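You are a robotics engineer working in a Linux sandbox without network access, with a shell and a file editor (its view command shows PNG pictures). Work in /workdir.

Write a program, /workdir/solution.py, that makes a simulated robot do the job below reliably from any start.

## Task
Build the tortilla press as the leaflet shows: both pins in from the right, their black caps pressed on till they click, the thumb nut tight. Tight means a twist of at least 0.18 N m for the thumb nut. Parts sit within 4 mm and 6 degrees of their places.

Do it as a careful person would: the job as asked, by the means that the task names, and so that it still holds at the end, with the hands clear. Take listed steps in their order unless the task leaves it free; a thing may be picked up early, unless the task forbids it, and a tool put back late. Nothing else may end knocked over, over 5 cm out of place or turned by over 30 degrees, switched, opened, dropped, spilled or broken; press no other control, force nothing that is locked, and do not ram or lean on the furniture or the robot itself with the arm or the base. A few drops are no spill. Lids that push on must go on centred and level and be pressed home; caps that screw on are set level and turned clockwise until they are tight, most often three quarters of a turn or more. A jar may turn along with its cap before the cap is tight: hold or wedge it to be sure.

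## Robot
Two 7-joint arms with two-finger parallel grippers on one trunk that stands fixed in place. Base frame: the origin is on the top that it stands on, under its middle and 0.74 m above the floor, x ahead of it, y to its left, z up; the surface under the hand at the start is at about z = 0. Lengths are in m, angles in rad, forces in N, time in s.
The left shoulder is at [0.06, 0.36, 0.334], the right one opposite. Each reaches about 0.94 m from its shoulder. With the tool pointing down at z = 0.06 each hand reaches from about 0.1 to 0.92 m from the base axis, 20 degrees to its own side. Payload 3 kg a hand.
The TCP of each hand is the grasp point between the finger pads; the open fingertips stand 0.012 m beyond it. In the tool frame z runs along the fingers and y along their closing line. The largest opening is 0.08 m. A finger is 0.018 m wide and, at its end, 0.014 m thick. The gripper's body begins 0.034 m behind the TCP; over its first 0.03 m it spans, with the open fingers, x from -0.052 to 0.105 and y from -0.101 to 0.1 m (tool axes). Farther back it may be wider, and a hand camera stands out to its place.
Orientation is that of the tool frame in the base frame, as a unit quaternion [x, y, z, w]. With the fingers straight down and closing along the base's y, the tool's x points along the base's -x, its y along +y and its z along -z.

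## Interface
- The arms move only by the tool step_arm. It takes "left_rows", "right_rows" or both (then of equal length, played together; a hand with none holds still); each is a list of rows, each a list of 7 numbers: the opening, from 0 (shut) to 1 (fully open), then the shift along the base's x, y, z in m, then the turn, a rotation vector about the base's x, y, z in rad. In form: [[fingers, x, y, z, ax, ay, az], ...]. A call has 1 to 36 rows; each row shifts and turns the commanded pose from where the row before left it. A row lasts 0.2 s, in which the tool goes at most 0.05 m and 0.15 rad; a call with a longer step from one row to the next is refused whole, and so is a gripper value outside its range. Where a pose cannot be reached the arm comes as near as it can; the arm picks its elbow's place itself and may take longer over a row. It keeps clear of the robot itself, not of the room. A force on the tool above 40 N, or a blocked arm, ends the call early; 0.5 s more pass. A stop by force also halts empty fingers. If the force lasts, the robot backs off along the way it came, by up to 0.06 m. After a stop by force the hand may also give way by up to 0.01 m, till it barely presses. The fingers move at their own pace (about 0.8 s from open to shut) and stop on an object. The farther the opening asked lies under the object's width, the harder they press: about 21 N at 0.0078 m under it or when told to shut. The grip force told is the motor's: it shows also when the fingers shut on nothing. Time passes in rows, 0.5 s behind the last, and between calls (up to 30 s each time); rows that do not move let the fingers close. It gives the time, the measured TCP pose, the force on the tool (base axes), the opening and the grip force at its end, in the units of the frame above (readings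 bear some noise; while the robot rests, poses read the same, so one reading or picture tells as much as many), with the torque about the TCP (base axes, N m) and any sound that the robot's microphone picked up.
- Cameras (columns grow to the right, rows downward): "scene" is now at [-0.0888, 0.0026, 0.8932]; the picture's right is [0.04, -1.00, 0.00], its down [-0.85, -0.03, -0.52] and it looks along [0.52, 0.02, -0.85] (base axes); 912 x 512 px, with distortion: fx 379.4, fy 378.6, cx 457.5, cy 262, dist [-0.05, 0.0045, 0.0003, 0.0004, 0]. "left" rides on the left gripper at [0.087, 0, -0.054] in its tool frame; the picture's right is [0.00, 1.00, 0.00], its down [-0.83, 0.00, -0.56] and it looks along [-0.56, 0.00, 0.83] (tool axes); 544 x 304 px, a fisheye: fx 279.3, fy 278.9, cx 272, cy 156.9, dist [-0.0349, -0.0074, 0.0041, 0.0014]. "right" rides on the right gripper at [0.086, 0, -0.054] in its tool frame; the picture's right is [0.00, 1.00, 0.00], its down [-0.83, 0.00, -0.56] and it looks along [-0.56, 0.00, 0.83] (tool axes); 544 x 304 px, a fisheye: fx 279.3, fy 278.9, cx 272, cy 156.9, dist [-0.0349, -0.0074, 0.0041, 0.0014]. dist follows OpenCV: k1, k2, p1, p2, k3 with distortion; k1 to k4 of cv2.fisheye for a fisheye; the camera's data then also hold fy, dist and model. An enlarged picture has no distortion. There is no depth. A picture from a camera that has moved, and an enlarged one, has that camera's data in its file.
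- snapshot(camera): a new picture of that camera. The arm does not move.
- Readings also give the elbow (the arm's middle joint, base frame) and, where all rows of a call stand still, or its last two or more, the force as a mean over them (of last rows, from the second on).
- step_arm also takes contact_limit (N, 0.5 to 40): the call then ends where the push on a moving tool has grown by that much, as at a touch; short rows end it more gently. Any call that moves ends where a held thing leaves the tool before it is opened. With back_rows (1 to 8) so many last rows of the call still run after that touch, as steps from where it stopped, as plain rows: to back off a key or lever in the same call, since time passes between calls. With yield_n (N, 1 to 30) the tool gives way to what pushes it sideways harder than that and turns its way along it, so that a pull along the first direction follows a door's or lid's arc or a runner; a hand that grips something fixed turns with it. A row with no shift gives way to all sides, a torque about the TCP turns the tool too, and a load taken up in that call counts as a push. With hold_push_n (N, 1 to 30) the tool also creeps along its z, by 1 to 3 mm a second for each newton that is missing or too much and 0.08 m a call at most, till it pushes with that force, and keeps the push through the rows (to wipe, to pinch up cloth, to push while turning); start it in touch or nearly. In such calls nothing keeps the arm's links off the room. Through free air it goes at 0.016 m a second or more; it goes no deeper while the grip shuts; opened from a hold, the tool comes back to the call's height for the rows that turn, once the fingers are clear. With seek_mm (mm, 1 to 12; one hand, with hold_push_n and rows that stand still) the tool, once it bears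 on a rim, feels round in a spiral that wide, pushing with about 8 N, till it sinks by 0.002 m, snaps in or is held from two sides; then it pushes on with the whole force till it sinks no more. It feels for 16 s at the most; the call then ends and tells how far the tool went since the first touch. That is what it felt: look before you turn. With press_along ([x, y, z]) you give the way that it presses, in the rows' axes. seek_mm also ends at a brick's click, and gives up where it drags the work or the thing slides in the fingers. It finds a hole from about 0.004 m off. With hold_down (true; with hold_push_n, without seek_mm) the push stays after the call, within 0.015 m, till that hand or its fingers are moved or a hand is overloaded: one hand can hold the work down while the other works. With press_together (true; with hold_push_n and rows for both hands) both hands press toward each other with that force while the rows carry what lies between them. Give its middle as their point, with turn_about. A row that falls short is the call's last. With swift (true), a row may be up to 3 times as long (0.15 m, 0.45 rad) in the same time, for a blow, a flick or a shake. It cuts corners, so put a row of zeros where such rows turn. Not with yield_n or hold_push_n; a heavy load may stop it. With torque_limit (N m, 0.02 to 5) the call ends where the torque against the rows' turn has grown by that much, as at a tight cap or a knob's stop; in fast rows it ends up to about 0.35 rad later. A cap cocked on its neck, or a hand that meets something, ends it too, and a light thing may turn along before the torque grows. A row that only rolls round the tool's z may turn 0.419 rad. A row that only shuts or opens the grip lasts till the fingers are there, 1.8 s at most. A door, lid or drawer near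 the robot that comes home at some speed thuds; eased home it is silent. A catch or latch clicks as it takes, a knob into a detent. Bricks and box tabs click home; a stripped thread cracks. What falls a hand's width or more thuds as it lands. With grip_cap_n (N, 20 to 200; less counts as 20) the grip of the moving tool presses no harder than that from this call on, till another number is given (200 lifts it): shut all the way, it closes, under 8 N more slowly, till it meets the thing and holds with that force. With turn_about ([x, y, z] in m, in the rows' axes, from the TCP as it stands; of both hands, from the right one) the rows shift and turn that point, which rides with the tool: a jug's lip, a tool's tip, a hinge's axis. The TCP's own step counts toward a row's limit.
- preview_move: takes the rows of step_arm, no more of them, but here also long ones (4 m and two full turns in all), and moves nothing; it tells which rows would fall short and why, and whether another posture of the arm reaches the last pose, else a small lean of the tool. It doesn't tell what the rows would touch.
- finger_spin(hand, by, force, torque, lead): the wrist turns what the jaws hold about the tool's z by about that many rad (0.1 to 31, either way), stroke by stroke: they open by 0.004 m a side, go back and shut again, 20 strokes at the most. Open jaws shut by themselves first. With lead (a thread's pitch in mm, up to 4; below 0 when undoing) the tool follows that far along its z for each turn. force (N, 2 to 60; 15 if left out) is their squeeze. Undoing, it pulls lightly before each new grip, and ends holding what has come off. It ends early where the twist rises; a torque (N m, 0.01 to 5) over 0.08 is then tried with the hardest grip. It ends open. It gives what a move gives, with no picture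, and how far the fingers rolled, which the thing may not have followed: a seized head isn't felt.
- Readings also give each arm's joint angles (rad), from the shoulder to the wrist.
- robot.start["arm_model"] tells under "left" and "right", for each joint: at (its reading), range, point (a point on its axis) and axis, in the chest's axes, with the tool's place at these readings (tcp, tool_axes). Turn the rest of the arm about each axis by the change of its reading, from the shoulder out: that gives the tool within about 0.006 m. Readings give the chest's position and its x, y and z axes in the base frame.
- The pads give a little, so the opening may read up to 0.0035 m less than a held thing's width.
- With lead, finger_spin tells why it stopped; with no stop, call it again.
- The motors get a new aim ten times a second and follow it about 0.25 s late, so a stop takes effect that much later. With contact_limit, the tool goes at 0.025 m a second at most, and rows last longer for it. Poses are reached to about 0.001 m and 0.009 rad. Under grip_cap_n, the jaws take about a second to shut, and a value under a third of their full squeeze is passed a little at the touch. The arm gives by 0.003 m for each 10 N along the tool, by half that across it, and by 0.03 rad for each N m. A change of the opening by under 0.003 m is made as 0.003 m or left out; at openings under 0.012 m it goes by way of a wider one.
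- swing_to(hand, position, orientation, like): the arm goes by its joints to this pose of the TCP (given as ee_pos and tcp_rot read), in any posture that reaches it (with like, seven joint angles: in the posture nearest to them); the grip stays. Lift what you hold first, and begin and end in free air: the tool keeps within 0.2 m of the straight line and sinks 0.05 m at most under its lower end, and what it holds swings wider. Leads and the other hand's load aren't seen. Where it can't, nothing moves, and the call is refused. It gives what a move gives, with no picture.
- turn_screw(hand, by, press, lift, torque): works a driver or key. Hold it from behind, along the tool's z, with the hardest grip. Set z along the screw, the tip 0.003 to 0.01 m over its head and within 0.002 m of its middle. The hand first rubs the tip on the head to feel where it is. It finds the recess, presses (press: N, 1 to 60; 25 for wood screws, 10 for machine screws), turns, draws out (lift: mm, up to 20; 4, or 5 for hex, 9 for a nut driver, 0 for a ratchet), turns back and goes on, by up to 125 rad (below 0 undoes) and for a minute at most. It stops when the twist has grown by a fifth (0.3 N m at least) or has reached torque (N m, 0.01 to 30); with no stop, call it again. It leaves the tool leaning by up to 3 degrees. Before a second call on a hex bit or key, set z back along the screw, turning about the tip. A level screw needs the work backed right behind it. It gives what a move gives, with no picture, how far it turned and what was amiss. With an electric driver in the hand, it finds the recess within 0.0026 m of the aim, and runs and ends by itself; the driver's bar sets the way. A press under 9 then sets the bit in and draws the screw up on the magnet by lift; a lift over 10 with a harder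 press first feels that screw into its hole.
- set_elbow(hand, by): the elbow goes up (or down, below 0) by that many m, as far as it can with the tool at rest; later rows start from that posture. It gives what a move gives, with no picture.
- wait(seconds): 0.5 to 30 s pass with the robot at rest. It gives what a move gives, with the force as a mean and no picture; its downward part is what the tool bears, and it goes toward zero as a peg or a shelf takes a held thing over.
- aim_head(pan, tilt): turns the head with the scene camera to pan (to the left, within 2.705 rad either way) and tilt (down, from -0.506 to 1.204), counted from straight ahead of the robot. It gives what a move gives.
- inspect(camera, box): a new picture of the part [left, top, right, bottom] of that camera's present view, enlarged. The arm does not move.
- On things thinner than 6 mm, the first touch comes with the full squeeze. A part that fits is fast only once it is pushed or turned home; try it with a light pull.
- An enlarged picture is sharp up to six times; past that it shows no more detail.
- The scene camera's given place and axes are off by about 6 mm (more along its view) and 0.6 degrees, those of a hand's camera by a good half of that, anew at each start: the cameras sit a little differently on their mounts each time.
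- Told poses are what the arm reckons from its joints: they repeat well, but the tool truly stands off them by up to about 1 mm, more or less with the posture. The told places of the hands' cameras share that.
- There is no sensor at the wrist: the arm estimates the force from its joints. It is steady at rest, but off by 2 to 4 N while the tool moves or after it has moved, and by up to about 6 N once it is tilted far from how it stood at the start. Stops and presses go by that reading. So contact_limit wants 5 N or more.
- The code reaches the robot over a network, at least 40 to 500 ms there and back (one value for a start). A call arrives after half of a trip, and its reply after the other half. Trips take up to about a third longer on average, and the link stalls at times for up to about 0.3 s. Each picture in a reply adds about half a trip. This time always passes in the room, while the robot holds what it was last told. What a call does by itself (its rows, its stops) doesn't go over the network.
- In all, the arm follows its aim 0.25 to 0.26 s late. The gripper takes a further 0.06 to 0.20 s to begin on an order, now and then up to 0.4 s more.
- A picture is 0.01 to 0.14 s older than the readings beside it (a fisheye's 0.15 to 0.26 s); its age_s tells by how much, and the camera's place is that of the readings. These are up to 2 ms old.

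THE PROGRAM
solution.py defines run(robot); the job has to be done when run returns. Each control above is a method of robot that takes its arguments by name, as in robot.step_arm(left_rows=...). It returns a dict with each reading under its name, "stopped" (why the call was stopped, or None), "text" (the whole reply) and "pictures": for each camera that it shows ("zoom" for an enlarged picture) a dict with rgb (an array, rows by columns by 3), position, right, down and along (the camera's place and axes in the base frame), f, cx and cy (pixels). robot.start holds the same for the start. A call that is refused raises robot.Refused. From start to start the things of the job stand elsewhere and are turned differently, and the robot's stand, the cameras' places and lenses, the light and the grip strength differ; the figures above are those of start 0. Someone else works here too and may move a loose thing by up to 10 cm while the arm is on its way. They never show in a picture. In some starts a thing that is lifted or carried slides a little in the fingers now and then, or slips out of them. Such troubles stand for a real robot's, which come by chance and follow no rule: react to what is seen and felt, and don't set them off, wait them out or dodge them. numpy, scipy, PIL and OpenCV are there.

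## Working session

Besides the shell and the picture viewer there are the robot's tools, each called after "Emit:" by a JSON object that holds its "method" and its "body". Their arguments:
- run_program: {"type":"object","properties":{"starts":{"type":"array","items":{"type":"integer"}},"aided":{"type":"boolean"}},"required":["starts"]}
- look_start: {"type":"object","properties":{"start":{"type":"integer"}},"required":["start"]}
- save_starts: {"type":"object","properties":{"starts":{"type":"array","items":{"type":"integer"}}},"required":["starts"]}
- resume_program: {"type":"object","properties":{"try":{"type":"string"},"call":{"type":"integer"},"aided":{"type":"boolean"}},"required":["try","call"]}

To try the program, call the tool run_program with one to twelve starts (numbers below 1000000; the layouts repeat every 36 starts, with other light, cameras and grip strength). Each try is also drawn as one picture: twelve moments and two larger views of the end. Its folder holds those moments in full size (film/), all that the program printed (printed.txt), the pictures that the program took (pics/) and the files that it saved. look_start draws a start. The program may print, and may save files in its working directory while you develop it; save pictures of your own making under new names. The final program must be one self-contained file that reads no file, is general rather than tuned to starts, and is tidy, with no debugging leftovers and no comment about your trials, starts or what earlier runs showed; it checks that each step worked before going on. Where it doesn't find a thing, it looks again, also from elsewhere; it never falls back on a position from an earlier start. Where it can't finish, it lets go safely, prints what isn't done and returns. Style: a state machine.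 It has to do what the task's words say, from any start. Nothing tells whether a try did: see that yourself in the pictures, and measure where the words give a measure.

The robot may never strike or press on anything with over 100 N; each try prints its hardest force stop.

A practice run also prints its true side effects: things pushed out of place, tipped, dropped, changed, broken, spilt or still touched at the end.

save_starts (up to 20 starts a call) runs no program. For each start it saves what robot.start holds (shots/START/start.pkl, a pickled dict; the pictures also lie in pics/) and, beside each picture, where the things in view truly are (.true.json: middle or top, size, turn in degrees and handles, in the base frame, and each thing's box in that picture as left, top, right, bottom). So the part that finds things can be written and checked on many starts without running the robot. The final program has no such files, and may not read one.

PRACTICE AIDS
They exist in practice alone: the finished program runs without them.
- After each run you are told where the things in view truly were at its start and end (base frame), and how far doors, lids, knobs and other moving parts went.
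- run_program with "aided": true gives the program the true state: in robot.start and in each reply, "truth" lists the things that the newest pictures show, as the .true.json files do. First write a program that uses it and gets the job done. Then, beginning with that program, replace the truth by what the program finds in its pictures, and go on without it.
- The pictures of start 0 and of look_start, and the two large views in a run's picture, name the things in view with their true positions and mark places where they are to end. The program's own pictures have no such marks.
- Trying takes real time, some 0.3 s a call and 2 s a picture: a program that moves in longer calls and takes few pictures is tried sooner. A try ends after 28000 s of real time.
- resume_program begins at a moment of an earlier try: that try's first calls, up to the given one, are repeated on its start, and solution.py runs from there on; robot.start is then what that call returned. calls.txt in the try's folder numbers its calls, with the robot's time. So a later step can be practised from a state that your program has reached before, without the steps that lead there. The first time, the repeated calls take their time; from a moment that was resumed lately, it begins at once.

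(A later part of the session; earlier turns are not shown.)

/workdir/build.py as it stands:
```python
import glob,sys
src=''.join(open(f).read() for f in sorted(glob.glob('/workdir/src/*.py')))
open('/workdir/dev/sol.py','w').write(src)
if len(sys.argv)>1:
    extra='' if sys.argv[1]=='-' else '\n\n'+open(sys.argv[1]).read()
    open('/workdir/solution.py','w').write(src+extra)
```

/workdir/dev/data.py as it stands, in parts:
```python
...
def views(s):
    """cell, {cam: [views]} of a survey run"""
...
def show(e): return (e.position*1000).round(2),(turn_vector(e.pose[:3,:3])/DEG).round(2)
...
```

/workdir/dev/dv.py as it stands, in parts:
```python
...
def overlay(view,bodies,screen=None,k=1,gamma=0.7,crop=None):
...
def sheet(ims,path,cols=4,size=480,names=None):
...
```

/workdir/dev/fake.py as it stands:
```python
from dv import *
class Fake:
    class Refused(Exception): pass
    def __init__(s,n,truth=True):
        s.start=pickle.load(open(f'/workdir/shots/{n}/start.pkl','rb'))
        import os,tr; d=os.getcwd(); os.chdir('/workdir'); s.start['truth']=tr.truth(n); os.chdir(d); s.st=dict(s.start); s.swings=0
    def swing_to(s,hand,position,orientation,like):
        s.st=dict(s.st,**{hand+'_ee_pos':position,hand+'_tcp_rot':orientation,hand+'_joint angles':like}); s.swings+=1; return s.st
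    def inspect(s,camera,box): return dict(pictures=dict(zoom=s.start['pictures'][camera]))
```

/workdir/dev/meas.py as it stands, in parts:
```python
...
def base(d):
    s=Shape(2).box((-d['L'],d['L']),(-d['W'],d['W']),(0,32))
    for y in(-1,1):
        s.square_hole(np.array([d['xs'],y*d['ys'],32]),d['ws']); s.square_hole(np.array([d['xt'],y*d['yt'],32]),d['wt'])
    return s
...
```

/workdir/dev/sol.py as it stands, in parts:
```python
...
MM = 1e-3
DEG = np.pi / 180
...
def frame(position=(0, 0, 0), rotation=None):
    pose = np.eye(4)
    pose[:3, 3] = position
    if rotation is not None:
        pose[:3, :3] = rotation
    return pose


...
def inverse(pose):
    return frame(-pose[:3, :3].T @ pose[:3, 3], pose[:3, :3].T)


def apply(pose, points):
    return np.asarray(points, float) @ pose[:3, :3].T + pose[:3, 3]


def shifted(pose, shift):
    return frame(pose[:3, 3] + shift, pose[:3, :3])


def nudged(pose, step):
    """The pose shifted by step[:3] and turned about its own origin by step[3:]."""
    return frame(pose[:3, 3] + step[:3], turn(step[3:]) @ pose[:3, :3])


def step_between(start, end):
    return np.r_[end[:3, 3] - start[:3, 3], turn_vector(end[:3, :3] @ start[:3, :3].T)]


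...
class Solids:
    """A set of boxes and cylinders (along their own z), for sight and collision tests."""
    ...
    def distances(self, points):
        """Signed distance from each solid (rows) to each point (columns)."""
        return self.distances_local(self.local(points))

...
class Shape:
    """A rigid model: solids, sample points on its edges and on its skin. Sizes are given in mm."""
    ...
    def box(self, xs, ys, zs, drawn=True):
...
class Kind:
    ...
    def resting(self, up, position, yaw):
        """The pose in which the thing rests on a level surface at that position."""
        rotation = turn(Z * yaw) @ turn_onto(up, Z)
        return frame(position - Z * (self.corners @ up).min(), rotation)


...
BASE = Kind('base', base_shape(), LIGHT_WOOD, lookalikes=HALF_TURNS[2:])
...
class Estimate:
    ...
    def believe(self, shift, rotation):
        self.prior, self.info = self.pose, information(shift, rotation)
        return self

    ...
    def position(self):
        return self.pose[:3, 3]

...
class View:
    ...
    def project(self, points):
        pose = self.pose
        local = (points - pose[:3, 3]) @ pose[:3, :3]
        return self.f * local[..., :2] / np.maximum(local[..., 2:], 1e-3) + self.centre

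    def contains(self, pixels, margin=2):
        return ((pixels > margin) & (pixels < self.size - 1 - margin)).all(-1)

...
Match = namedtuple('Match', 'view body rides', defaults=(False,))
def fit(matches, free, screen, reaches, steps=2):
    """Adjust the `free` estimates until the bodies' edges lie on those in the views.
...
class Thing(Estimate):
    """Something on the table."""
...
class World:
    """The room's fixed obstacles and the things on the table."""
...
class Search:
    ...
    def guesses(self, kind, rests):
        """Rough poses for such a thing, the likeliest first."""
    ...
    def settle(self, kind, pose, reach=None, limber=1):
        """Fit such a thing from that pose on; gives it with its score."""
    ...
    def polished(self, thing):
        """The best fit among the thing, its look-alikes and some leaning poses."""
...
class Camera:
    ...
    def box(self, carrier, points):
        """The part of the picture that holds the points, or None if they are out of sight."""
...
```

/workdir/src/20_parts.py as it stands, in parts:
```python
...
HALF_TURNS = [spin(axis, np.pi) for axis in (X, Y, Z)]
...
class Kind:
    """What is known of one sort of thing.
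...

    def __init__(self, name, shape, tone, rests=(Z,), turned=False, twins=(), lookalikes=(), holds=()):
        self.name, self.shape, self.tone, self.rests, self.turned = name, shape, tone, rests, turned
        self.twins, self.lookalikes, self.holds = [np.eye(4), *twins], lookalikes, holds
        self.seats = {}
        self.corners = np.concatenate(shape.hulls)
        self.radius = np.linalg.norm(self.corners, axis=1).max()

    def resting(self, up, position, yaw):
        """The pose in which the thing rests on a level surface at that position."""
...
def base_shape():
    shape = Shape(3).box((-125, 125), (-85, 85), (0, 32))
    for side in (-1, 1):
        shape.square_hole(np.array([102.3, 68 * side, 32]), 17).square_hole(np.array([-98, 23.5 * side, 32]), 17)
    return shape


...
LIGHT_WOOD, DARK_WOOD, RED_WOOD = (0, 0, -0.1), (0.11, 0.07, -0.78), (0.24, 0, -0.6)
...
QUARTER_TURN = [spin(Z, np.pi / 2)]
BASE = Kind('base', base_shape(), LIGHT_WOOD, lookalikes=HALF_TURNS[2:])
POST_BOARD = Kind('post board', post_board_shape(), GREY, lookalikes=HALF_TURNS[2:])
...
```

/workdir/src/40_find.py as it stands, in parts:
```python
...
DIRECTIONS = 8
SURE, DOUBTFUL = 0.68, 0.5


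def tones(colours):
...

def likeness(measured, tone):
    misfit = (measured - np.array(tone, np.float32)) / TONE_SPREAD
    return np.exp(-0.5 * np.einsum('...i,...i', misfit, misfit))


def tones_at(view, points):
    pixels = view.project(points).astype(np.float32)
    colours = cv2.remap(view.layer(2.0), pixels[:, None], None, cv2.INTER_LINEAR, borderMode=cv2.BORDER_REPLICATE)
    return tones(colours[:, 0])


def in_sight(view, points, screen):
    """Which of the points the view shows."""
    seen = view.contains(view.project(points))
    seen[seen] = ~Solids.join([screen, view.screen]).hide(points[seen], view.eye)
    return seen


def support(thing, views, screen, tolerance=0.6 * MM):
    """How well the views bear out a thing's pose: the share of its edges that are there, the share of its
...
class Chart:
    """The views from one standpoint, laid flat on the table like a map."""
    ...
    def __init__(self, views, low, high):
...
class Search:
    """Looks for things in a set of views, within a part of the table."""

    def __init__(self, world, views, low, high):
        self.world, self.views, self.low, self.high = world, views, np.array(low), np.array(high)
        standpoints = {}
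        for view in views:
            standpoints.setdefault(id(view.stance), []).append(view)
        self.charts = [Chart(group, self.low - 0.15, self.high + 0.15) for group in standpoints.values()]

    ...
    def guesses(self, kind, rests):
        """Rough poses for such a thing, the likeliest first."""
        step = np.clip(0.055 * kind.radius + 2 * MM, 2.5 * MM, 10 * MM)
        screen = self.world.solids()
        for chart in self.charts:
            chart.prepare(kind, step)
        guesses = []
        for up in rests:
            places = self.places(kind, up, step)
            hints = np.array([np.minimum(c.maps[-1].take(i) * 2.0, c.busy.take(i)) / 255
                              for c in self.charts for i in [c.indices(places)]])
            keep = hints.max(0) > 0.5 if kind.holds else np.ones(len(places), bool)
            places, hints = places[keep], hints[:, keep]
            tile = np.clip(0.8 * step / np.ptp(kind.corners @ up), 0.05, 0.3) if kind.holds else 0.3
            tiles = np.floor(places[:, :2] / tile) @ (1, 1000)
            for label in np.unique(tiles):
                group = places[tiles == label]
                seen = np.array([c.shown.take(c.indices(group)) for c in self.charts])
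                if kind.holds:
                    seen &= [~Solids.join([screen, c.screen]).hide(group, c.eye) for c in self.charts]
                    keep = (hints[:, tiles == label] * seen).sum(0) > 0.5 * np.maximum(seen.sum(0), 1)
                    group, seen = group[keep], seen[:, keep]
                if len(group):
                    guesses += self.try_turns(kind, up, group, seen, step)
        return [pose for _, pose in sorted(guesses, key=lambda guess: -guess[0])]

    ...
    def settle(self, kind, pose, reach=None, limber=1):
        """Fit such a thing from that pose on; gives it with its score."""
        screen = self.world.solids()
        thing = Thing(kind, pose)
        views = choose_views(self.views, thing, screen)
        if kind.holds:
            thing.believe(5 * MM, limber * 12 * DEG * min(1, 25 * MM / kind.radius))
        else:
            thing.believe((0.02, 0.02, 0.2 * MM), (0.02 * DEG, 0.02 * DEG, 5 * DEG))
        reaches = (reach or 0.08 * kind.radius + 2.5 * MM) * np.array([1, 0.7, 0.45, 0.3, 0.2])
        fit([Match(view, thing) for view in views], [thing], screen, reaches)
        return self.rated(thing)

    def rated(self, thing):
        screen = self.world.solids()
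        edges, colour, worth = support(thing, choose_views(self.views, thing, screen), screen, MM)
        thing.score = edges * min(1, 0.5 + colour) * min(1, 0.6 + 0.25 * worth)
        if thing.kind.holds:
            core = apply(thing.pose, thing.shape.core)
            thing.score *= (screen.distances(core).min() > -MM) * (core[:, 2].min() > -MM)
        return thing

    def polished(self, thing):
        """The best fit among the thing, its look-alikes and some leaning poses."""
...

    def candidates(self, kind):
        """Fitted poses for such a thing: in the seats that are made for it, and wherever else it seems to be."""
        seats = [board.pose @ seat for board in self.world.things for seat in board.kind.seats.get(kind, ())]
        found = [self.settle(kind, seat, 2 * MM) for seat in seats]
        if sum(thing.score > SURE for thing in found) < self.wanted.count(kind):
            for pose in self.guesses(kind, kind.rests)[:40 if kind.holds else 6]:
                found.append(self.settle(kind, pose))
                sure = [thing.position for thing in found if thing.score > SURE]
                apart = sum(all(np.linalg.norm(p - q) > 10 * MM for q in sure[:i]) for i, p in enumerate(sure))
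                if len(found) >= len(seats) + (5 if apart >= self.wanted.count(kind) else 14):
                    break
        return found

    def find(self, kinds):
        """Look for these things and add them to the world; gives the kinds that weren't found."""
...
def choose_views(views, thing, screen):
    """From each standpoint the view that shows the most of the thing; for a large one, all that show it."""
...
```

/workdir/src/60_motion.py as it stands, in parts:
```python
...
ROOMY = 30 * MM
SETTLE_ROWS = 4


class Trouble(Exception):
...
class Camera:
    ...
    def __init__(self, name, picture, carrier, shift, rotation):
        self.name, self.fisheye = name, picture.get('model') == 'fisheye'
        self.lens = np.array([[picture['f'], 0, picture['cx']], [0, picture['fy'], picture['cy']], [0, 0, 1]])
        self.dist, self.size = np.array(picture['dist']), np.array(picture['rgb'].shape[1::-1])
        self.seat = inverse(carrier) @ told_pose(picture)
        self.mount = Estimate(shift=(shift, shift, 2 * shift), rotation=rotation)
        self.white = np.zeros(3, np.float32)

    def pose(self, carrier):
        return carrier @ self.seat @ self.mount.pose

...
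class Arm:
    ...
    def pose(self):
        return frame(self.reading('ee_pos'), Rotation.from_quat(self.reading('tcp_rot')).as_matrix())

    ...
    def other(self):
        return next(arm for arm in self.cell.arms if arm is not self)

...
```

```bash
cd /workdir && python3 - <<'E'
p='src/40_find.py'; s=open(p).read()
s=s.replace('''        else:
            thing.believe((0.02, 0.02, 0.2 * MM), (0.02 * DEG, 0.02 * DEG, 5 * DEG))
''','''        else:
            thing.believe((0.02, 0.02, self.doubt), (self.doubt, self.doubt, 5 * DEG))
''')
s=s.replace('''    def __init__(self, world, views, low, high):
        self.world, self.views, self.low, self.high = world, views, np.array(low), np.array(high)
''','''    def __init__(self, world, views, low, high, doubt=0.3 * MM):
        self.world, self.views, self.low, self.high, self.doubt = world, views, np.array(low), np.array(high), doubt
''')
s=s.replace('''        if thing.kind.holds:
            core = apply(thing.pose, thing.shape.core)
            thing.score *= (screen.distances(core).min() > -MM) * (core[:, 2].min() > -MM)
''','''        if thing.kind.holds:
            core = apply(thing.pose, thing.shape.core)
            clash = (screen.distances(core).min(0) < -MM) | (core[:, 2] < -MM)
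            seated = any(np.linalg.norm(seat[:3, 3] - thing.position) < 4 * MM for seat in self.seats(thing.kind))
            thing.score = (thing.score + 0.15 * seated) * (clash.mean() <= (0.55 if seated else 0))
''')
s=s.replace('''        seats = [board.pose @ seat for board in self.world.things for seat in board.kind.seats.get(kind, ())]
''','''        seats = self.seats(kind)
''')
s=s.replace('''    def candidates(self, kind):''','''    def seats(self, kind):
        return [board.pose @ seat for board in self.world.things for seat in board.kind.seats.get(kind, ())]

    def candidates(self, kind):''')
s+='''

def sight_base(views):
    """Where the press base seems to be to a camera whose seat isn't known yet; None if it isn't seen."""
    world = World()
    if Search(world, views, *TABLE, doubt=10 * MM).find([BASE]):
        return None
    return world.things[0]


def align(view, seen, true):
    """Shift the view's camera in its seat so that what it saw at one pose comes to be at the other."""
    view.mount.pose = inverse(view.told) @ true @ inverse(seen) @ view.told @ view.mount.pose


def calibrate(views, fixtures, reaches):
    """Adjust the cameras' seats and the places of flat fixtures until all views agree."""
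    for thing in fixtures:
        thing.pose = thing.kind.resting(Z, thing.position * (1, 1, 0), np.arctan2(*thing.pose[1::-1, 0]))
        thing.believe((0.02, 0.02, 0.3 * MM), (0.03 * DEG, 0.03 * DEG, 2 * DEG))
    matches = [Match(view, thing) for thing in fixtures for view in choose_views(views, thing, Solids())]
    free = {id(e): e for view, thing, _ in matches for e in (thing, view.mount, view.stance)}
    fit(matches, list(free.values()), Solids(), np.array(reaches) * MM)


def take_white(views, base):
    """Note the tone in which each camera shows the top of the press base."""
    points = apply(base.pose, np.mgrid[-80:81:20, -60:61:20, 33:34].reshape(3, -1).T * MM)
    for white in {id(view.white): view.white for view in views}.values():
        samples = [tones_at(view, points[seen]) for view in views if view.white is white
                   for seen in [in_sight(view, points, Solids())] if seen.any()]
        if samples:
            white[:] = np.median(np.concatenate(samples), 0)
'''
s=s.replace("SURE, DOUBTFUL = 0.68, 0.5\n","SURE, DOUBTFUL = 0.68, 0.5\nTABLE = (0.12, -0.5), (0.82, 0.54)\n")
open(p,'w').write(s)
p='src/60_motion.py'; s=open(p).read()
s=s.replace("self.white = np.zeros(3, np.float32)","self.white = np.array(PALE_WOOD, np.float32)")
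s=s.replace("SETTLE_ROWS = 4\n","SETTLE_ROWS = 4\nPALE_WOOD = 0.16, -0.31, 4.72\n")
open(p,'w').write(s)
E
python3 build.py; cd dev; cat >> data.py <<'E'
def surveyed(s,st='02'):
    cell,V,T=views(s); w=cell.world
    V=[v for v in V if 'leaf' not in v.name and (v.cam=='scene' or v.name[-1] in st)]
    seen={}
    for c in('scene','left','right'):
        vs=[v for v in V if v.cam==c and (c=='scene' or v.name=='base'+st[0])]
        seen[c]=sight_base(vs),vs[0]
    print(s,[b and round(float(b.score),2) for b,v in seen.values()],end=' ')
    b=Thing(BASE,nudged(seen['left'][0].pose,step_between(seen['left'][0].pose,seen['right'][0].pose)/2)); b.fitted=True
    b.pose=BASE.resting(Z,b.position*(1,1,0),np.arctan2(*b.pose[1::-1,0]))
    for o,v in seen.values(): align(v,o.pose,b.pose)
    calibrate([v for v in V if v.cam=='scene' or 'base' in v.name],[b],[5,3,2,1.5,1])
    take_white(V,b); w.things.append(b)
    return cell,V,T,b
E
cat > t13.py <<'E'
from data import *
for s in map(int,sys.argv[1:]):
    t0=time.time(); cell,V,T,b=surveyed(s)
    print('%.1f'%(time.time()-t0),show(b),[ (show(c.mount)) for c in (cell.head,cell.left.camera,cell.right.camera)])
    print('   ',[round(float(support(b,[v],Solids())[0]),2) for v in V if 'base' in v.name or (v.cam=='scene' and v.contains(v.project(b.position)))])
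E
cat > both.sh <<'E'
export OMP_NUM_THREADS=1; (python3 $1 0 1 3 6 9 12 > /tmp/o1 2>&1 &  python3 $1 18 21 24 26 27 30 > /tmp/o2 2>&1; wait); cat /tmp/o1 /tmp/o2 | sed 's/array//g; s/dtype=float32//g; s/  */ /g'
E
sh both.sh t13.py
```

```text
0 [0.86, None, 0.66] Traceback (most recent call last):
 File "/workdir/dev/t13.py", line 3, in <module>
 t0=time.time(); cell,V,T,b=surveyed(s)
 ~~~~~~~~^^^
 File "/workdir/dev/data.py", line 72, in surveyed
 b=Thing(BASE,nudged(seen['left'][0].pose,step_between(seen['left'][0].pose,seen['right'][0].pose)/2)); b.fitted=True
 ^^^^^^^^^^^^^^^^^^^^
AttributeError: 'NoneType' object has no attribute 'pose'
18 [0.6, 0.54, 0.69] 2.8 (([531.8 , 20.58, 0.04]), ([-0. , -0.02, -0.11])) [(([ 5.22, -7.23, 2.12]), ([-0.02, -0.06, -0.37])), (([ 4.82, -0.51, 16.43]), ([ 0.98, -0.51, -0.06])), (([-1.19, 0.63, -0.37]), ([ 0.12, 0.06, -0.33]))]
 [0.88, 0.61, 0.25, 0.72, 0.42]
21 [0.84, 0.57, None] Traceback (most recent call last):
 File "/workdir/dev/t13.py", line 3, in <module>
 t0=time.time(); cell,V,T,b=surveyed(s)
 ~~~~~~~~^^^
 File "/workdir/dev/data.py", line 72, in surveyed
 b=Thing(BASE,nudged(seen['left'][0].pose,step_between(seen['left'][0].pose,seen['right'][0].pose)/2)); b.fitted=True
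 ^^^^^^^^^^^^^^^^^^^^^
AttributeError: 'NoneType' object has no attribute 'pose'
```

```bash
cd /workdir/dev; cat > t14.py <<'E'
from data import *
ims=[];names=[]
for s,c in ((0,'left'),(18,'left'),(21,'right'),(18,'scene')):
    cell,V,T=views(s); w=World()
    vs=[v for v in V if v.cam==c and (c=='scene' or v.name=='base0') and 'leaf' not in v.name]
    S=Search(w,vs,*TABLE,doubt=10*MM); S.wanted=[BASE]
    G=S.guesses(BASE,BASE.rests)[:6]; print([(g[:2,3]*1000).round() for g in G],[round(np.degrees(np.arctan2(g[1,0],g[0,0]))) for g in G])
    C=[S.settle(BASE,g) for g in G]; print([round(float(c.score),2) for c in C])
    b=max(C,key=lambda c:c.score); print(show(b),support(b,vs,Solids(),MM)); b=S.polished(b); print(show(b),support(b,vs,Solids(),MM))
    v=vs[4 if c=='scene' else 0]
    ims.append(overlay(v,[b]))
sheet(ims,'/workdir/v/a.png',2,600)
E
OMP_NUM_THREADS=1 python3 t14.py | sed 's/array//g; s/np.float64//g; s/  */ /g'
```

```text
[([530., 10.]), ([530., 60.]), ([560., 10.]), ([530., -10.]), ([560., -10.]), ([490., -10.])] [0, 180, 0, 180, 180, 90]
[0.49, 0.42, 0.33, 0.27, 0.17, 0.39]
(([526.3 , 6.41, -5.23]), ([-0.33, 0.7 , 0. ])) ((0.5815831348515582), (0.8088908195495605), (1.0))
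(([526.48, 5.82, -5.91]), ([-0.14, 0.51, 0.09])) ((0.5735477607355188), (0.8067483901977539), (1.0))
[([540., 10.]), ([540., 50.]), ([510., 10.]), ([540., -10.]), ([580., -10.]), ([500., -10.])] [0, 180, 174, 180, 96, -90]
[0.54, 0.34, 0.2, 0.26, 0.16, 0.32]
(([531.56, 18.81, 16.26]), ([ 0.75, -1.1 , 0.09])) ((0.6388945087232089), (0.9124444723129272), (1.0))
(([531.6 , 18.82, 16.28]), ([ 0.76, -1.14, 0.11])) ((0.6394146176797968), (0.9123794436454773), (1.0))
[([480., 10.]), ([480., 40.]), ([450., 20.]), ([480., -10.]), ([530., -10.]), ([450., -10.])] [0, -6, 174, 180, 96, 174]
[0.32, 0.22, 0.32, 0.44, 0.13, 0.18]
(([479.19, -3.92, -2.89]), ([ 1.01, 1.48, -179.12])) ((0.5184562327883422), (0.8933551907539368), (1.0))
(([479.25, -3.56, -3.03]), ([ 1.38, -0.58, 0.93])) ((0.517361709967494), (0.8586722612380981), (1.0))
[([530., 20.]), ([230., 20.]), ([230., -50.]), ([230., 100.]), ([230., 70.]), ([430., 190.])] [0, -90, -90, -90, 90, -174]
[0.6, 0.28, 0.48, 0.35, 0.27, 0.17]
(([524.36, 23.7 , -2.36]), ([ 0.11, -0.06, -0.47])) ((0.9194395882170799), (0.1604445504290717), (1.75))
(([524.24, 23.69, -2.19]), ([ 0.12, -0.04, -0.46])) ((0.9181331836913783), (0.1604367937360491), (1.75))
```

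View /workdir/v/a.png

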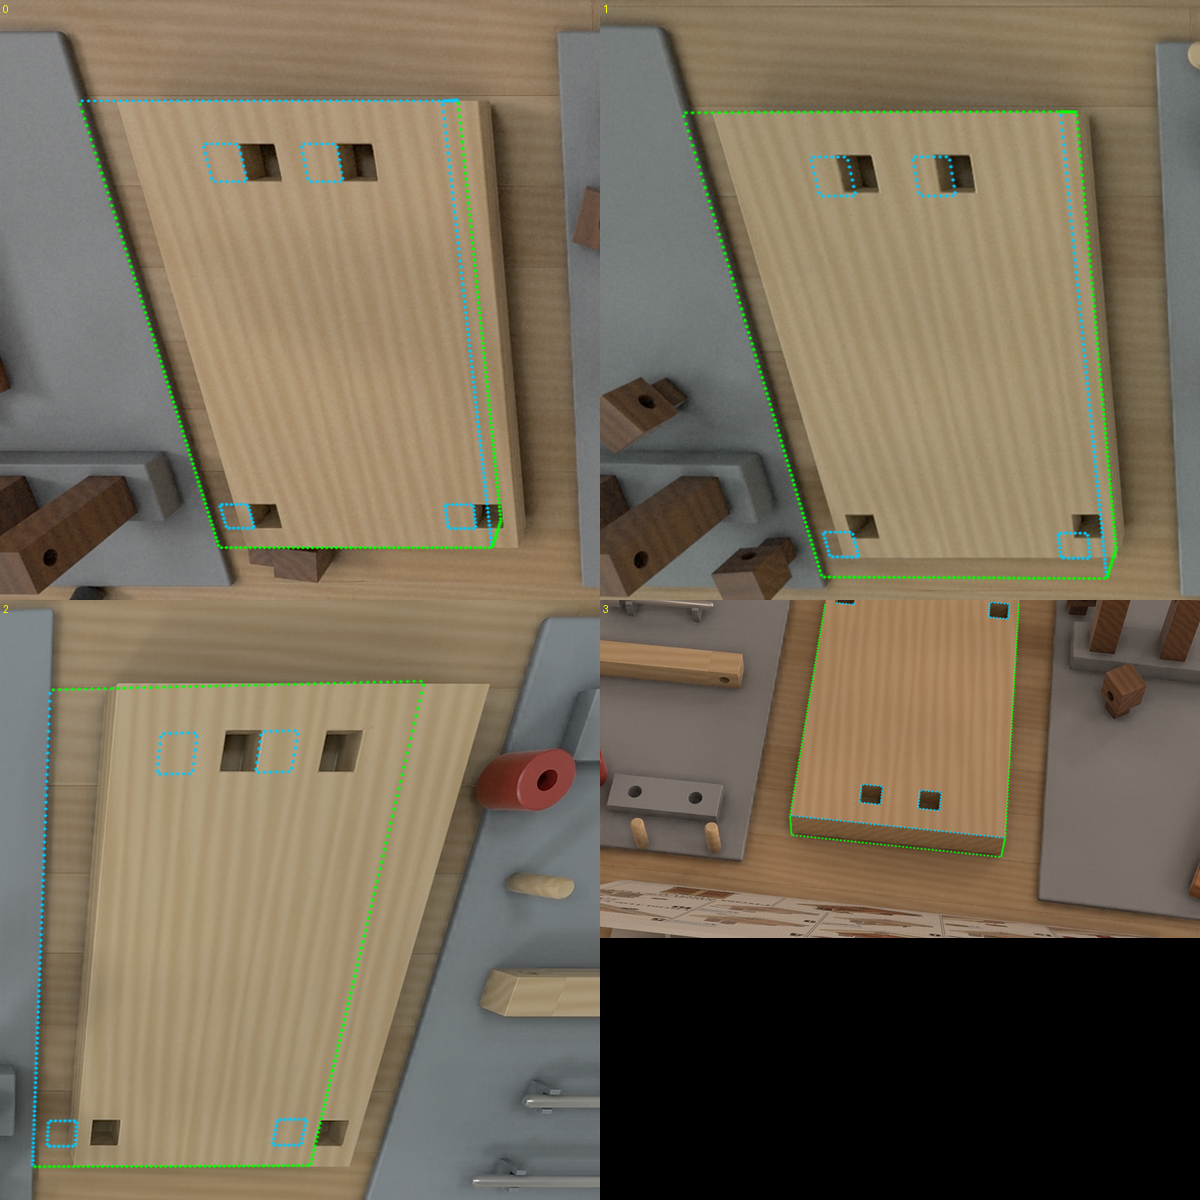

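```bash
cd /workdir && python3 - <<'E'
p='src/20_parts.py'; s=open(p).read()
s=s.replace('''    shape = Shape(3).box((-125, 125), (-85, 85), (0, 32))
''','''    shape = Shape(6).box((-125, 125), (-85, 85), (0, 32))
    shape.spacing = 1.1
''')
s=s.replace("BASE = Kind('base', base_shape(), LIGHT_WOOD, lookalikes=HALF_TURNS[2:])","BASE = Kind('base', base_shape(), None, step=4 * MM)")
s=s.replace("twins=(), lookalikes=(), holds=()):","twins=(), lookalikes=(), holds=(),\n                 step=None):")
s=s.replace("        self.radius = np.linalg.norm(self.corners, axis=1).max()\n","        self.radius = np.linalg.norm(self.corners, axis=1).max()\n        self.step = step or np.clip(0.055 * self.radius + 2 * MM, 2.5 * MM, 10 * MM)\n")
open(p,'w').write(s)
p='src/40_find.py'; s=open(p).read()
s=s.replace("        step = np.clip(0.055 * kind.radius + 2 * MM, 2.5 * MM, 10 * MM)\n","        step = kind.step\n")
s=s.replace("(reach or 0.08 * kind.radius + 2.5 * MM)","(reach or 1.4 * kind.step)")
s=s.replace('''def likeness(measured, tone):
''','''def likeness(measured, tone):
    if tone is None:
        return np.ones(measured.shape[:-1])
''')
s=s.replace('''def sight_base(views):
    """Where the press base seems to be to a camera whose seat isn't known yet; None if it isn't seen."""
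    world = World()
    if Search(world, views, *TABLE, doubt=10 * MM).find([BASE]):''','''def sight_base(views, low, high):
    """Where the press base seems to be to a camera whose seat isn't known yet; None if it isn't seen."""
    world = World()
    if Search(world, views, low, high, doubt=10 * MM).find([BASE]):''')
s=s.replace("self.charts = [Chart(group, self.low - 0.15, self.high + 0.15)","self.charts = [Chart(group, self.low - 0.17, self.high + 0.17)")
open(p,'w').write(s)
p='dev/data.py'; s=open(p).read()
s=s.replace("seen[c]=sight_base(vs),vs[0]","seen[c]=sight_base(vs,*(((0.3,-0.2),(0.7,0.2)) if c=='scene' else (seen['scene'][0].position[:2]-0.04,seen['scene'][0].position[:2]+0.04))),vs[0]")
open(p,'w').write(s)
E
python3 build.py; cd dev; sh both.sh t13.py
```

```text
0 [0.77, 0.78, 0.72] 2.1 (([528. , 23.74, -0.04]), ([-0.01, 0.01, 0.2 ])) [(([ 7.06, 4.56, -2.84]), ([-0.45, 0.15, -0.45])), (([ 1.2 , 3.13, -6.09]), ([-0.12, 0.03, 0.01])), (([-0.68, 2.35, 2.25]), ([-0.23, 0.05, -0.45]))]
 [0.87, 0.95, 0.9, 0.46, 0.81, 0.85]
1 [0.9, 0.79, 0.73] 2.0 (([477.43, 27.55, -0.01]), ([ 0.01, -0.01, -0.09])) [(([-2.74, -0.58, 0.08]), ([-0.97, -0.12, -0.2 ])), (([ 0.66, 1.15, -5.96]), ([-0.28, -0.39, -0.12])), (([ 3.01, -1.71, 1.84]), ([-0.14, -0.17, -0.32]))]
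 [0.91, 0.91, 0.43, 0.82, 0.43]
3 [0.88, 0.77, 0.71] 1.9 (([479.37, 23.11, -0.05]), ([ 0.01, -0. , 0.01])) [(([-0.97, -4.91, -3.38]), ([-0.81, 0.33, 0.04])), (([ 3.12, -0.26, -3.4 ]), ([-0.06, -0. , 0.33])), (([-5.02, 1.68, -4.8 ]), ([-0.04, -0.22, -0.02]))]
 [0.91, 0.88, 0.84, 0.8, 0.81]
6 [0.88, None, 0.72] Traceback (most recent call last):
 File "/workdir/dev/t13.py", line 3, in <module>
 t0=time.time(); cell,V,T,b=surveyed(s)
 ~~~~~~~~^^^
 File "/workdir/dev/data.py", line 72, in surveyed
 b=Thing(BASE,nudged(seen['left'][0].pose,step_between(seen['left'][0].pose,seen['right'][0].pose)/2)); b.fitted=True
 ^^^^^^^^^^^^^^^^^^^^
AttributeError: 'NoneType' object has no attribute 'pose'
18 [0.92, 0.78, 0.72] 2.0 (([530.42, 23.72, -0.03]), ([ 0. , -0. , -0.11])) [(([ 2.38, -6.81, 1.5 ]), ([-0.04, -0.08, -0.35])), (([ 2.09, 0.27, -2.51]), ([-0.06, 0.02, 0.12])), (([ 0.8 , 0.51, -0.78]), ([ 0.2 , 0.07, -0.3 ]))]
 [0.91, 0.9, 0.83, 0.81, 0.84]
21 [0.87, 0.78, 0.72] 1.9 (([479.46, 23.85, -0.01]), ([ 0.02, -0. , -0. ])) [(([ 0.07, -4.23, 0.05]), ([-0.07, -0.05, 0.26])), (([ 1.45, -0.61, 2.97]), ([ 0.05, -0.25, 0.46])), (([ 1.31, 1.97, -0.7 ]), ([ 0.11, -0.03, -0.12]))]
 [0.91, 0.89, 0.83, 0.83, 0.9]
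24 [0.86, 0.77, 0.72] 1.9 (([480.44, 23.14, -0.04]), ([-0.01, -0.01, -0.18])) [(([-4.87, -3.75, -6.26]), ([0.36, 0.22, 0.78])), (([ 3.23, 3.3 , -1.6 ]), ([ 0.18, 0.27, -0.25])), (([-1.48, 1.16, 2.06]), ([ 0.07, -0.41, 0.06]))]
 [0.9, 0.87, 0.79, 0.82, 0.88]
26 [0.92, 0.78, 0.7] 2.0 (([479.58, 23.04, 0.02]), ([ 0. , 0. , -0.11])) [(([-2.55, -1.42, 4.93]), ([-0.5 , -0.26, -0.25])), (([ 0.51, -1.4 , 1.19]), ([-0.12, -0.21, 0.32])), (([ 0.1 , -0.63, -0.75]), ([-0.04, -0.17, 0.04]))]
 [0.91, 0.9, 0.83, 0.8, 0.8]
27 [0.87, 0.78, 0.73] 1.8 (([480.9 , 22.25, 0.01]), ([0.01, 0.02, 0.12])) [(([-1.29, 1.37, 5.18]), ([ 0.58, -0.65, 0.55])), (([ 0.41, -0.3 , 2.88]), ([-0.09, 0.29, -0.14])), (([-0.38, 1.16, 1.54]), ([0.13, 0.47, 0.14]))]
 [0.9, 0.86, 0.68, 0.82, 0.5]
30 [0.93, 0.79, 0.73] 1.9 (([479.16, 23.34, -0.07]), ([ 0., -0., 0.])) [(([-1.53, -4.35, -6.86]), ([ 0.2 , -0.39, 0.07])), (([ 0.19, 0.67, -7.57]), ([-0.16, 0.07, 0.07])), (([-1.7 , 2.51, -3.11]), ([-0.04, 0.23, -0.04]))]
 [0.92, 0.9, 0.85, 0.83, 0.86]
```

```bash
cd /workdir && python3 - <<'E'
p='src/40_find.py'; s=open(p).read()
i=s.index("def align("); j=s.index("def calibrate(")
s=s[:i]+'''def align(view, seen, true):
    """Shift the view's standpoint so that what it saw at one pose comes to be at the other."""
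    change = true @ inverse(seen)
    view.stance.pose = frame(view.stance.position + apply(change, view.eye) - view.eye,
                             change[:3, :3] @ view.stance.pose[:3, :3])


'''+s[j:]
open(p,'w').write(s)
p='dev/data.py'; s=open(p).read()
i=s.index("def surveyed")
s=s[:i]+'''def surveyed(s,st='02'):
    cell,V,T=views(s); w=cell.world
    V=[v for v in V if 'leaf' not in v.name and (v.cam=='scene' or v.name[-1] in st)]
    vs=[v for v in V if v.cam=='scene']; b=sight_base(vs,(0.3,-0.2),(0.7,0.2)); seen=[(b,vs[0])]
    for v in V:
        if 'base' in v.name: seen.append((sight_base([v],b.position[:2]-0.04,b.position[:2]+0.04),v))
    print(s,[o and round(float(o.score),2) for o,v in seen],end=' ')
    b=Thing(BASE,BASE.resting(Z,b.position*(1,1,0),np.arctan2(*b.pose[1::-1,0]))); b.fitted=True
    for o,v in seen:
        if o: align(v,o.pose,b.pose)
    calibrate(vs+[v for o,v in seen[1:] if o],[b],[2,2,1.5,1])
    take_white(V,b); w.things.append(b)
    return cell,V,T,b
'''
open(p,'w').write(s)
E
python3 build.py; cd dev; sh both.sh t13.py
```

```text
0 [0.77, 0.78, 0.57, 0.72, 0.73] 3.7 (([528.93, 22.87, -0. ]), ([-0.01, 0.02, 0.01])) [(([ 5. , 24.31, -2.05]), ([ 0.57, 0.3 , -0.28])), (([ 0.58, 3.6 , -5.14]), ([-0.19, -0.1 , 0.17])), (([-0.91, 2.26, 2.19]), ([-0.23, -0.05, -0.27]))]
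 [0.69, 0.92, 0.9, 0.83, 0.81, 0.84]
1 [0.9, 0.79, 0.72, 0.73, 0.74] 3.5 (([480.83, 24.34, -0.03]), ([ 0.02, -0.01, -0.29])) [(([-1.25, -3.04, 1.8 ]), ([-0.96, -0.02, -0.02])), (([-2.21, 3.67, -3.79]), ([-0.36, -0.55, 0.05])), (([-0.15, 0.22, 3.09]), ([-0.17, -0.21, -0.07]))]
 [0.91, 0.9, 0.82, 0.82, 0.85]
3 [0.88, 0.77, 0.73, 0.71, 0.7] 3.5 (([479.37, 23.11, -0.05]), ([ 0.01, -0. , 0.01])) [(([-0.97, -4.91, -3.38]), ([-0.81, 0.33, 0.04])), (([ 3.12, -0.27, -3.4 ]), ([-0.06, -0. , 0.33])), (([-5.03, 1.68, -4.79]), ([-0.04, -0.22, -0.02]))]
 [0.91, 0.88, 0.84, 0.8, 0.81]
6 [0.88, None, 0.55, 0.72, 0.74] 3.4 (([479.57, 23.59, -0.06]), ([0. , 0.01, 0.06])) [(([-1.06, 1.89, 6.02]), ([0.41, 0.78, 0.14])), (([ 0.25, 2.98, -13.41]), ([-0. , 0.27, -0.09])), (([0.31, 3.05, 4.75]), ([ 0.14, -0.2 , -0.2 ]))]
 [0.91, 0.52, 0.81, 0.82, 0.86]
9 [0.87, 0.78, 0.72, 0.71, 0.74] 3.2 (([480.32, 23.77, -0.04]), ([ 0.01, -0.01, 0.16])) [(([-5.59, 0.4 , -2.16]), ([ 0.01, -0.5 , -0.27])), (([-0.3 , -0.27, -2.67]), ([-0.22, 0.01, -0.19])), (([-0.2 , 0.2 , -8.09]), ([ 0.15, 0.15, -0.34]))]
 [0.9, 0.89, 0.82, 0.82, 0.86]
12 [0.89, 0.78, 0.72, 0.73, 0.74] 2.3 (([480.46, 24.38, 0.01]), ([ 0.01, -0.01, 0.17])) [(([ 4.79, 6.33, -6.8 ]), ([-0.25, -0.59, -0.7 ])), (([-0.98, 0.04, -2.33]), ([ 0.18, -0.24, -0.36])), (([-0.4 , 1.54, 5.45]), ([-0.02, 0.29, -0.03]))]
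 [0.91, 0.89, 0.82, 0.83, 0.86]
18 [0.92, 0.78, 0.73, 0.72, 0.73] 2.7 (([530.42, 23.72, -0.03]), ([ 0. , -0. , -0.11])) [(([ 2.37, -6.8 , 1.5 ]), ([-0.04, -0.08, -0.35])), (([ 2.09, 0.27, -2.51]), ([-0.06, 0.02, 0.13])), (([ 0.8 , 0.52, -0.78]), ([ 0.2 , 0.07, -0.3 ]))]
 [0.91, 0.9, 0.83, 0.81, 0.84]
21 [0.87, 0.78, 0.73, 0.72, 0.77] 2.5 (([479.46, 23.85, -0.01]), ([ 0.02, -0. , -0. ])) [(([ 0.07, -4.23, 0.05]), ([-0.07, -0.05, 0.26])), (([ 1.45, -0.61, 2.97]), ([ 0.05, -0.25, 0.46])), (([ 1.31, 1.97, -0.7 ]), ([ 0.11, -0.03, -0.12]))]
 [0.91, 0.89, 0.83, 0.83, 0.9]
24 [0.86, 0.77, 0.71, 0.72, 0.75] 2.7 (([480.44, 23.14, -0.04]), ([-0.01, -0.01, -0.18])) [(([-4.85, -3.74, -6.26]), ([0.36, 0.22, 0.78])), (([ 3.22, 3.29, -1.6 ]), ([ 0.18, 0.28, -0.25])), (([-1.49, 1.16, 2.06]), ([ 0.07, -0.4 , 0.05]))]
 [0.9, 0.87, 0.79, 0.82, 0.88]
26 [0.92, 0.78, 0.73, 0.7, 0.69] 2.7 (([479.58, 23.04, 0.02]), ([ 0. , 0. , -0.12])) [(([-2.57, -1.42, 4.93]), ([-0.5 , -0.26, -0.25])), (([ 0.51, -1.39, 1.19]), ([-0.12, -0.21, 0.33])), (([ 0.11, -0.63, -0.75]), ([-0.04, -0.17, 0.04]))]
 [0.91, 0.9, 0.83, 0.8, 0.8]
27 [0.87, 0.78, 0.73, 0.73, 0.73] 2.6 (([480.83, 23.57, 0.02]), ([-0.01, -0.01, -0.07])) [(([-4.64, 2.11, 5. ]), ([ 0.61, -0.54, 0.71])), (([3.75, 0.03, 3.28]), ([-0.04, -0.07, -0.19])), (([ 2.34, -0.51, -0.88]), ([-0.07, 0.25, 0.27]))]
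 [0.9, 0.86, 0.83, 0.83, 0.85]
30 [0.93, 0.79, 0.74, 0.73, 0.74] 2.6 (([479.15, 23.33, -0.07]), ([ 0., -0., 0.])) [(([-1.53, -4.35, -6.86]), ([ 0.2 , -0.39, 0.07])), (([ 0.19, 0.67, -7.57]), ([-0.16, 0.07, 0.07])), (([-1.7 , 2.51, -3.11]), ([-0.04, 0.23, -0.04]))]
 [0.92, 0.9, 0.85, 0.83, 0.86]
```

```bash
cd /workdir && python3 - <<'E'
p='src/40_find.py'; s=open(p).read()
i=s.index("    world = World()\n    if Search"); j=s.index("def align(")
s=s[:i]+'''    search = Search(World(), views, low, high, doubt=8 * MM)
    fits = [search.settle(BASE, shifted(pose, share * (views[0].eye - pose[:3, 3])))
            for pose in search.guesses(BASE, BASE.rests)[:3] for share in (-0.03, -0.012, 0.012, 0.03)]
    best = max(fits, key=lambda thing: thing.score, default=None)
    return search.polished(best) if best and best.score > DOUBTFUL else None


'''+s[j:]
open(p,'w').write(s)
E
python3 build.py; cd dev; sh both.sh t13.py | cut -c1-150 | head -12
```

```text
0 [0.77, 0.78, 0.73, 0.72, 0.73] 3.8 (([528.93, 22.87, -0. ]), ([-0.01, 0.02, 0. ])) [(([ 5. , 24.32, -2.05]), ([ 0.57, 0.3 , -0.28])), (([ 0.58, 3.61
 [0.69, 0.92, 0.9, 0.83, 0.81, 0.84]
1 [0.9, 0.79, 0.72, 0.73, 0.74] 3.8 (([480.83, 24.34, -0.03]), ([ 0.02, -0.01, -0.29])) [(([-1.25, -3.05, 1.8 ]), ([-0.96, -0.02, -0.02])), (([-2.21, 
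 [0.91, 0.9, 0.82, 0.82, 0.85]
3 [0.88, 0.77, 0.73, 0.71, 0.7] 4.0 (([479.37, 23.12, -0.05]), ([ 0.01, -0. , 0.01])) [(([-0.97, -4.91, -3.38]), ([-0.81, 0.33, 0.04])), (([ 3.12, -0.
 [0.91, 0.88, 0.84, 0.8, 0.81]
6 [0.88, 0.78, 0.72, 0.72, 0.74] 3.7 (([480.02, 23.98, -0.06]), ([ 0. , -0. , -0.04])) [(([-2.39, 1.68, 6.24]), ([0.41, 0.83, 0.23])), (([ 0.79, 2.67,
 [0.91, 0.9, 0.82, 0.82, 0.86]
9 [0.87, 0.77, 0.72, 0.71, 0.74] 3.4 (([480.32, 23.77, -0.04]), ([ 0.01, -0.01, 0.16])) [(([-5.59, 0.4 , -2.16]), ([ 0.01, -0.5 , -0.27])), (([-0.3 , 
 [0.9, 0.89, 0.82, 0.82, 0.86]
12 [0.89, 0.78, 0.72, 0.73, 0.74] 3.7 (([480.46, 24.38, 0.01]), ([ 0.01, -0.01, 0.17])) [(([ 4.79, 6.33, -6.8 ]), ([-0.25, -0.59, -0.7 ])), (([-0.98, 
 [0.91, 0.89, 0.82, 0.83, 0.86]
```

```bash
cd /workdir/dev; cat > t14.py <<'E'
from data import *
cell,V,T,b=surveyed(0)
vs=[v for v in choose_views(V,b,Solids()) if v.cam=='scene']
sheet([overlay(v,[b]) for v in vs],'/workdir/v/a.png',2,700)
E
OMP_NUM_THREADS=1 python3 t14.py | sed 's/array//g; s/np.float64//g; s/  */ /g'
```

```text
0 [0.77, 0.78, 0.73, 0.72, 0.73] 
```

View /workdir/v/a.png

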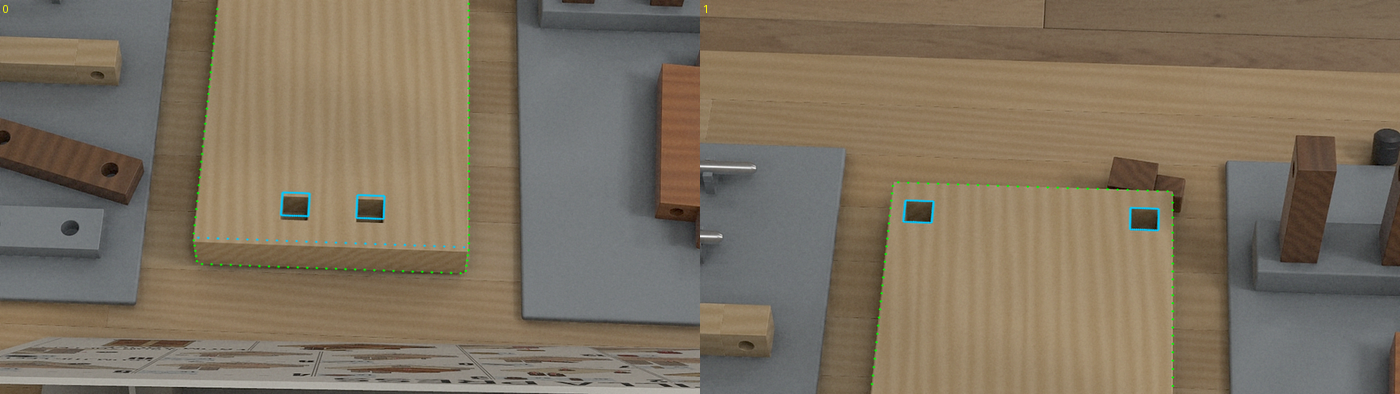

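```bash
cd /workdir && sed -i 's/\[:3\] for share in (-0.03, -0.012, 0.012, 0.03)\]/[:2] for share in np.linspace(-0.032, 0.032, 9)]/' src/40_find.py && python3 build.py; cd dev; sh both.sh t13.py | cut -c1-130 | grep -v '^ \[0.9.*0.8.\]$'
```

```text
0 [0.88, 0.78, 0.73, 0.72, 0.73] 3.6 (([528.82, 22.87, -0.04]), ([-0.01, 0.01, -0. ])) [(([ 5.92, 3.91, -2.43]), ([-0.45, 0.25, -0
 [0.87, 0.95, 0.9, 0.83, 0.81, 0.84]
1 [0.9, 0.79, 0.72, 0.73, 0.74] 3.6 (([480.83, 24.34, -0.03]), ([ 0.02, -0.01, -0.29])) [(([-1.25, -3.05, 1.8 ]), ([-0.96, -0.02, 
3 [0.88, 0.77, 0.73, 0.71, 0.7] 3.8 (([479.37, 23.12, -0.05]), ([ 0.01, -0. , 0.01])) [(([-0.97, -4.91, -3.38]), ([-0.81, 0.33, 0.
6 [0.88, 0.78, 0.72, 0.72, 0.74] 3.7 (([480.02, 23.98, -0.06]), ([ 0. , -0. , -0.04])) [(([-2.39, 1.68, 6.24]), ([0.41, 0.83, 0.23
9 [0.87, 0.77, 0.72, 0.71, 0.74] 4.0 (([480.32, 23.77, -0.04]), ([ 0.01, -0.01, 0.16])) [(([-5.59, 0.4 , -2.16]), ([ 0.01, -0.5 , 
12 [0.89, 0.78, 0.72, 0.73, 0.74] 4.0 (([480.46, 24.38, 0.01]), ([ 0.01, -0.01, 0.17])) [(([ 4.79, 6.33, -6.8 ]), ([-0.25, -0.59, 
18 [0.92, 0.78, 0.73, 0.72, 0.73] 4.5 (([530.42, 23.72, -0.03]), ([ 0. , -0. , -0.11])) [(([ 2.37, -6.8 , 1.5 ]), ([-0.04, -0.08, 
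21 [0.87, 0.78, 0.73, 0.72, 0.77] 4.4 (([479.46, 23.85, -0.01]), ([ 0.02, -0. , -0. ])) [(([ 0.07, -4.23, 0.05]), ([-0.07, -0.05, 
 [0.91, 0.89, 0.83, 0.83, 0.9]
24 [0.86, 0.77, 0.71, 0.72, 0.75] 5.0 (([480.44, 23.14, -0.04]), ([-0.01, -0.01, -0.18])) [(([-4.85, -3.75, -6.26]), ([0.36, 0.22,
26 [0.92, 0.78, 0.73, 0.7, 0.69] 4.3 (([479.58, 23.04, 0.02]), ([ 0. , 0. , -0.12])) [(([-2.57, -1.42, 4.93]), ([-0.5 , -0.26, -0.
 [0.91, 0.9, 0.83, 0.8, 0.8]
27 [0.87, 0.78, 0.73, 0.73, 0.73] 4.5 (([480.83, 23.57, 0.02]), ([-0.01, -0.01, -0.07])) [(([-4.64, 2.11, 5. ]), ([ 0.61, -0.54, 0
30 [0.93, 0.79, 0.74, 0.73, 0.74] 4.1 (([479.15, 23.33, -0.07]), ([ 0., -0., 0.])) [(([-1.53, -4.35, -6.86]), ([ 0.2 , -0.39, 0.07
```

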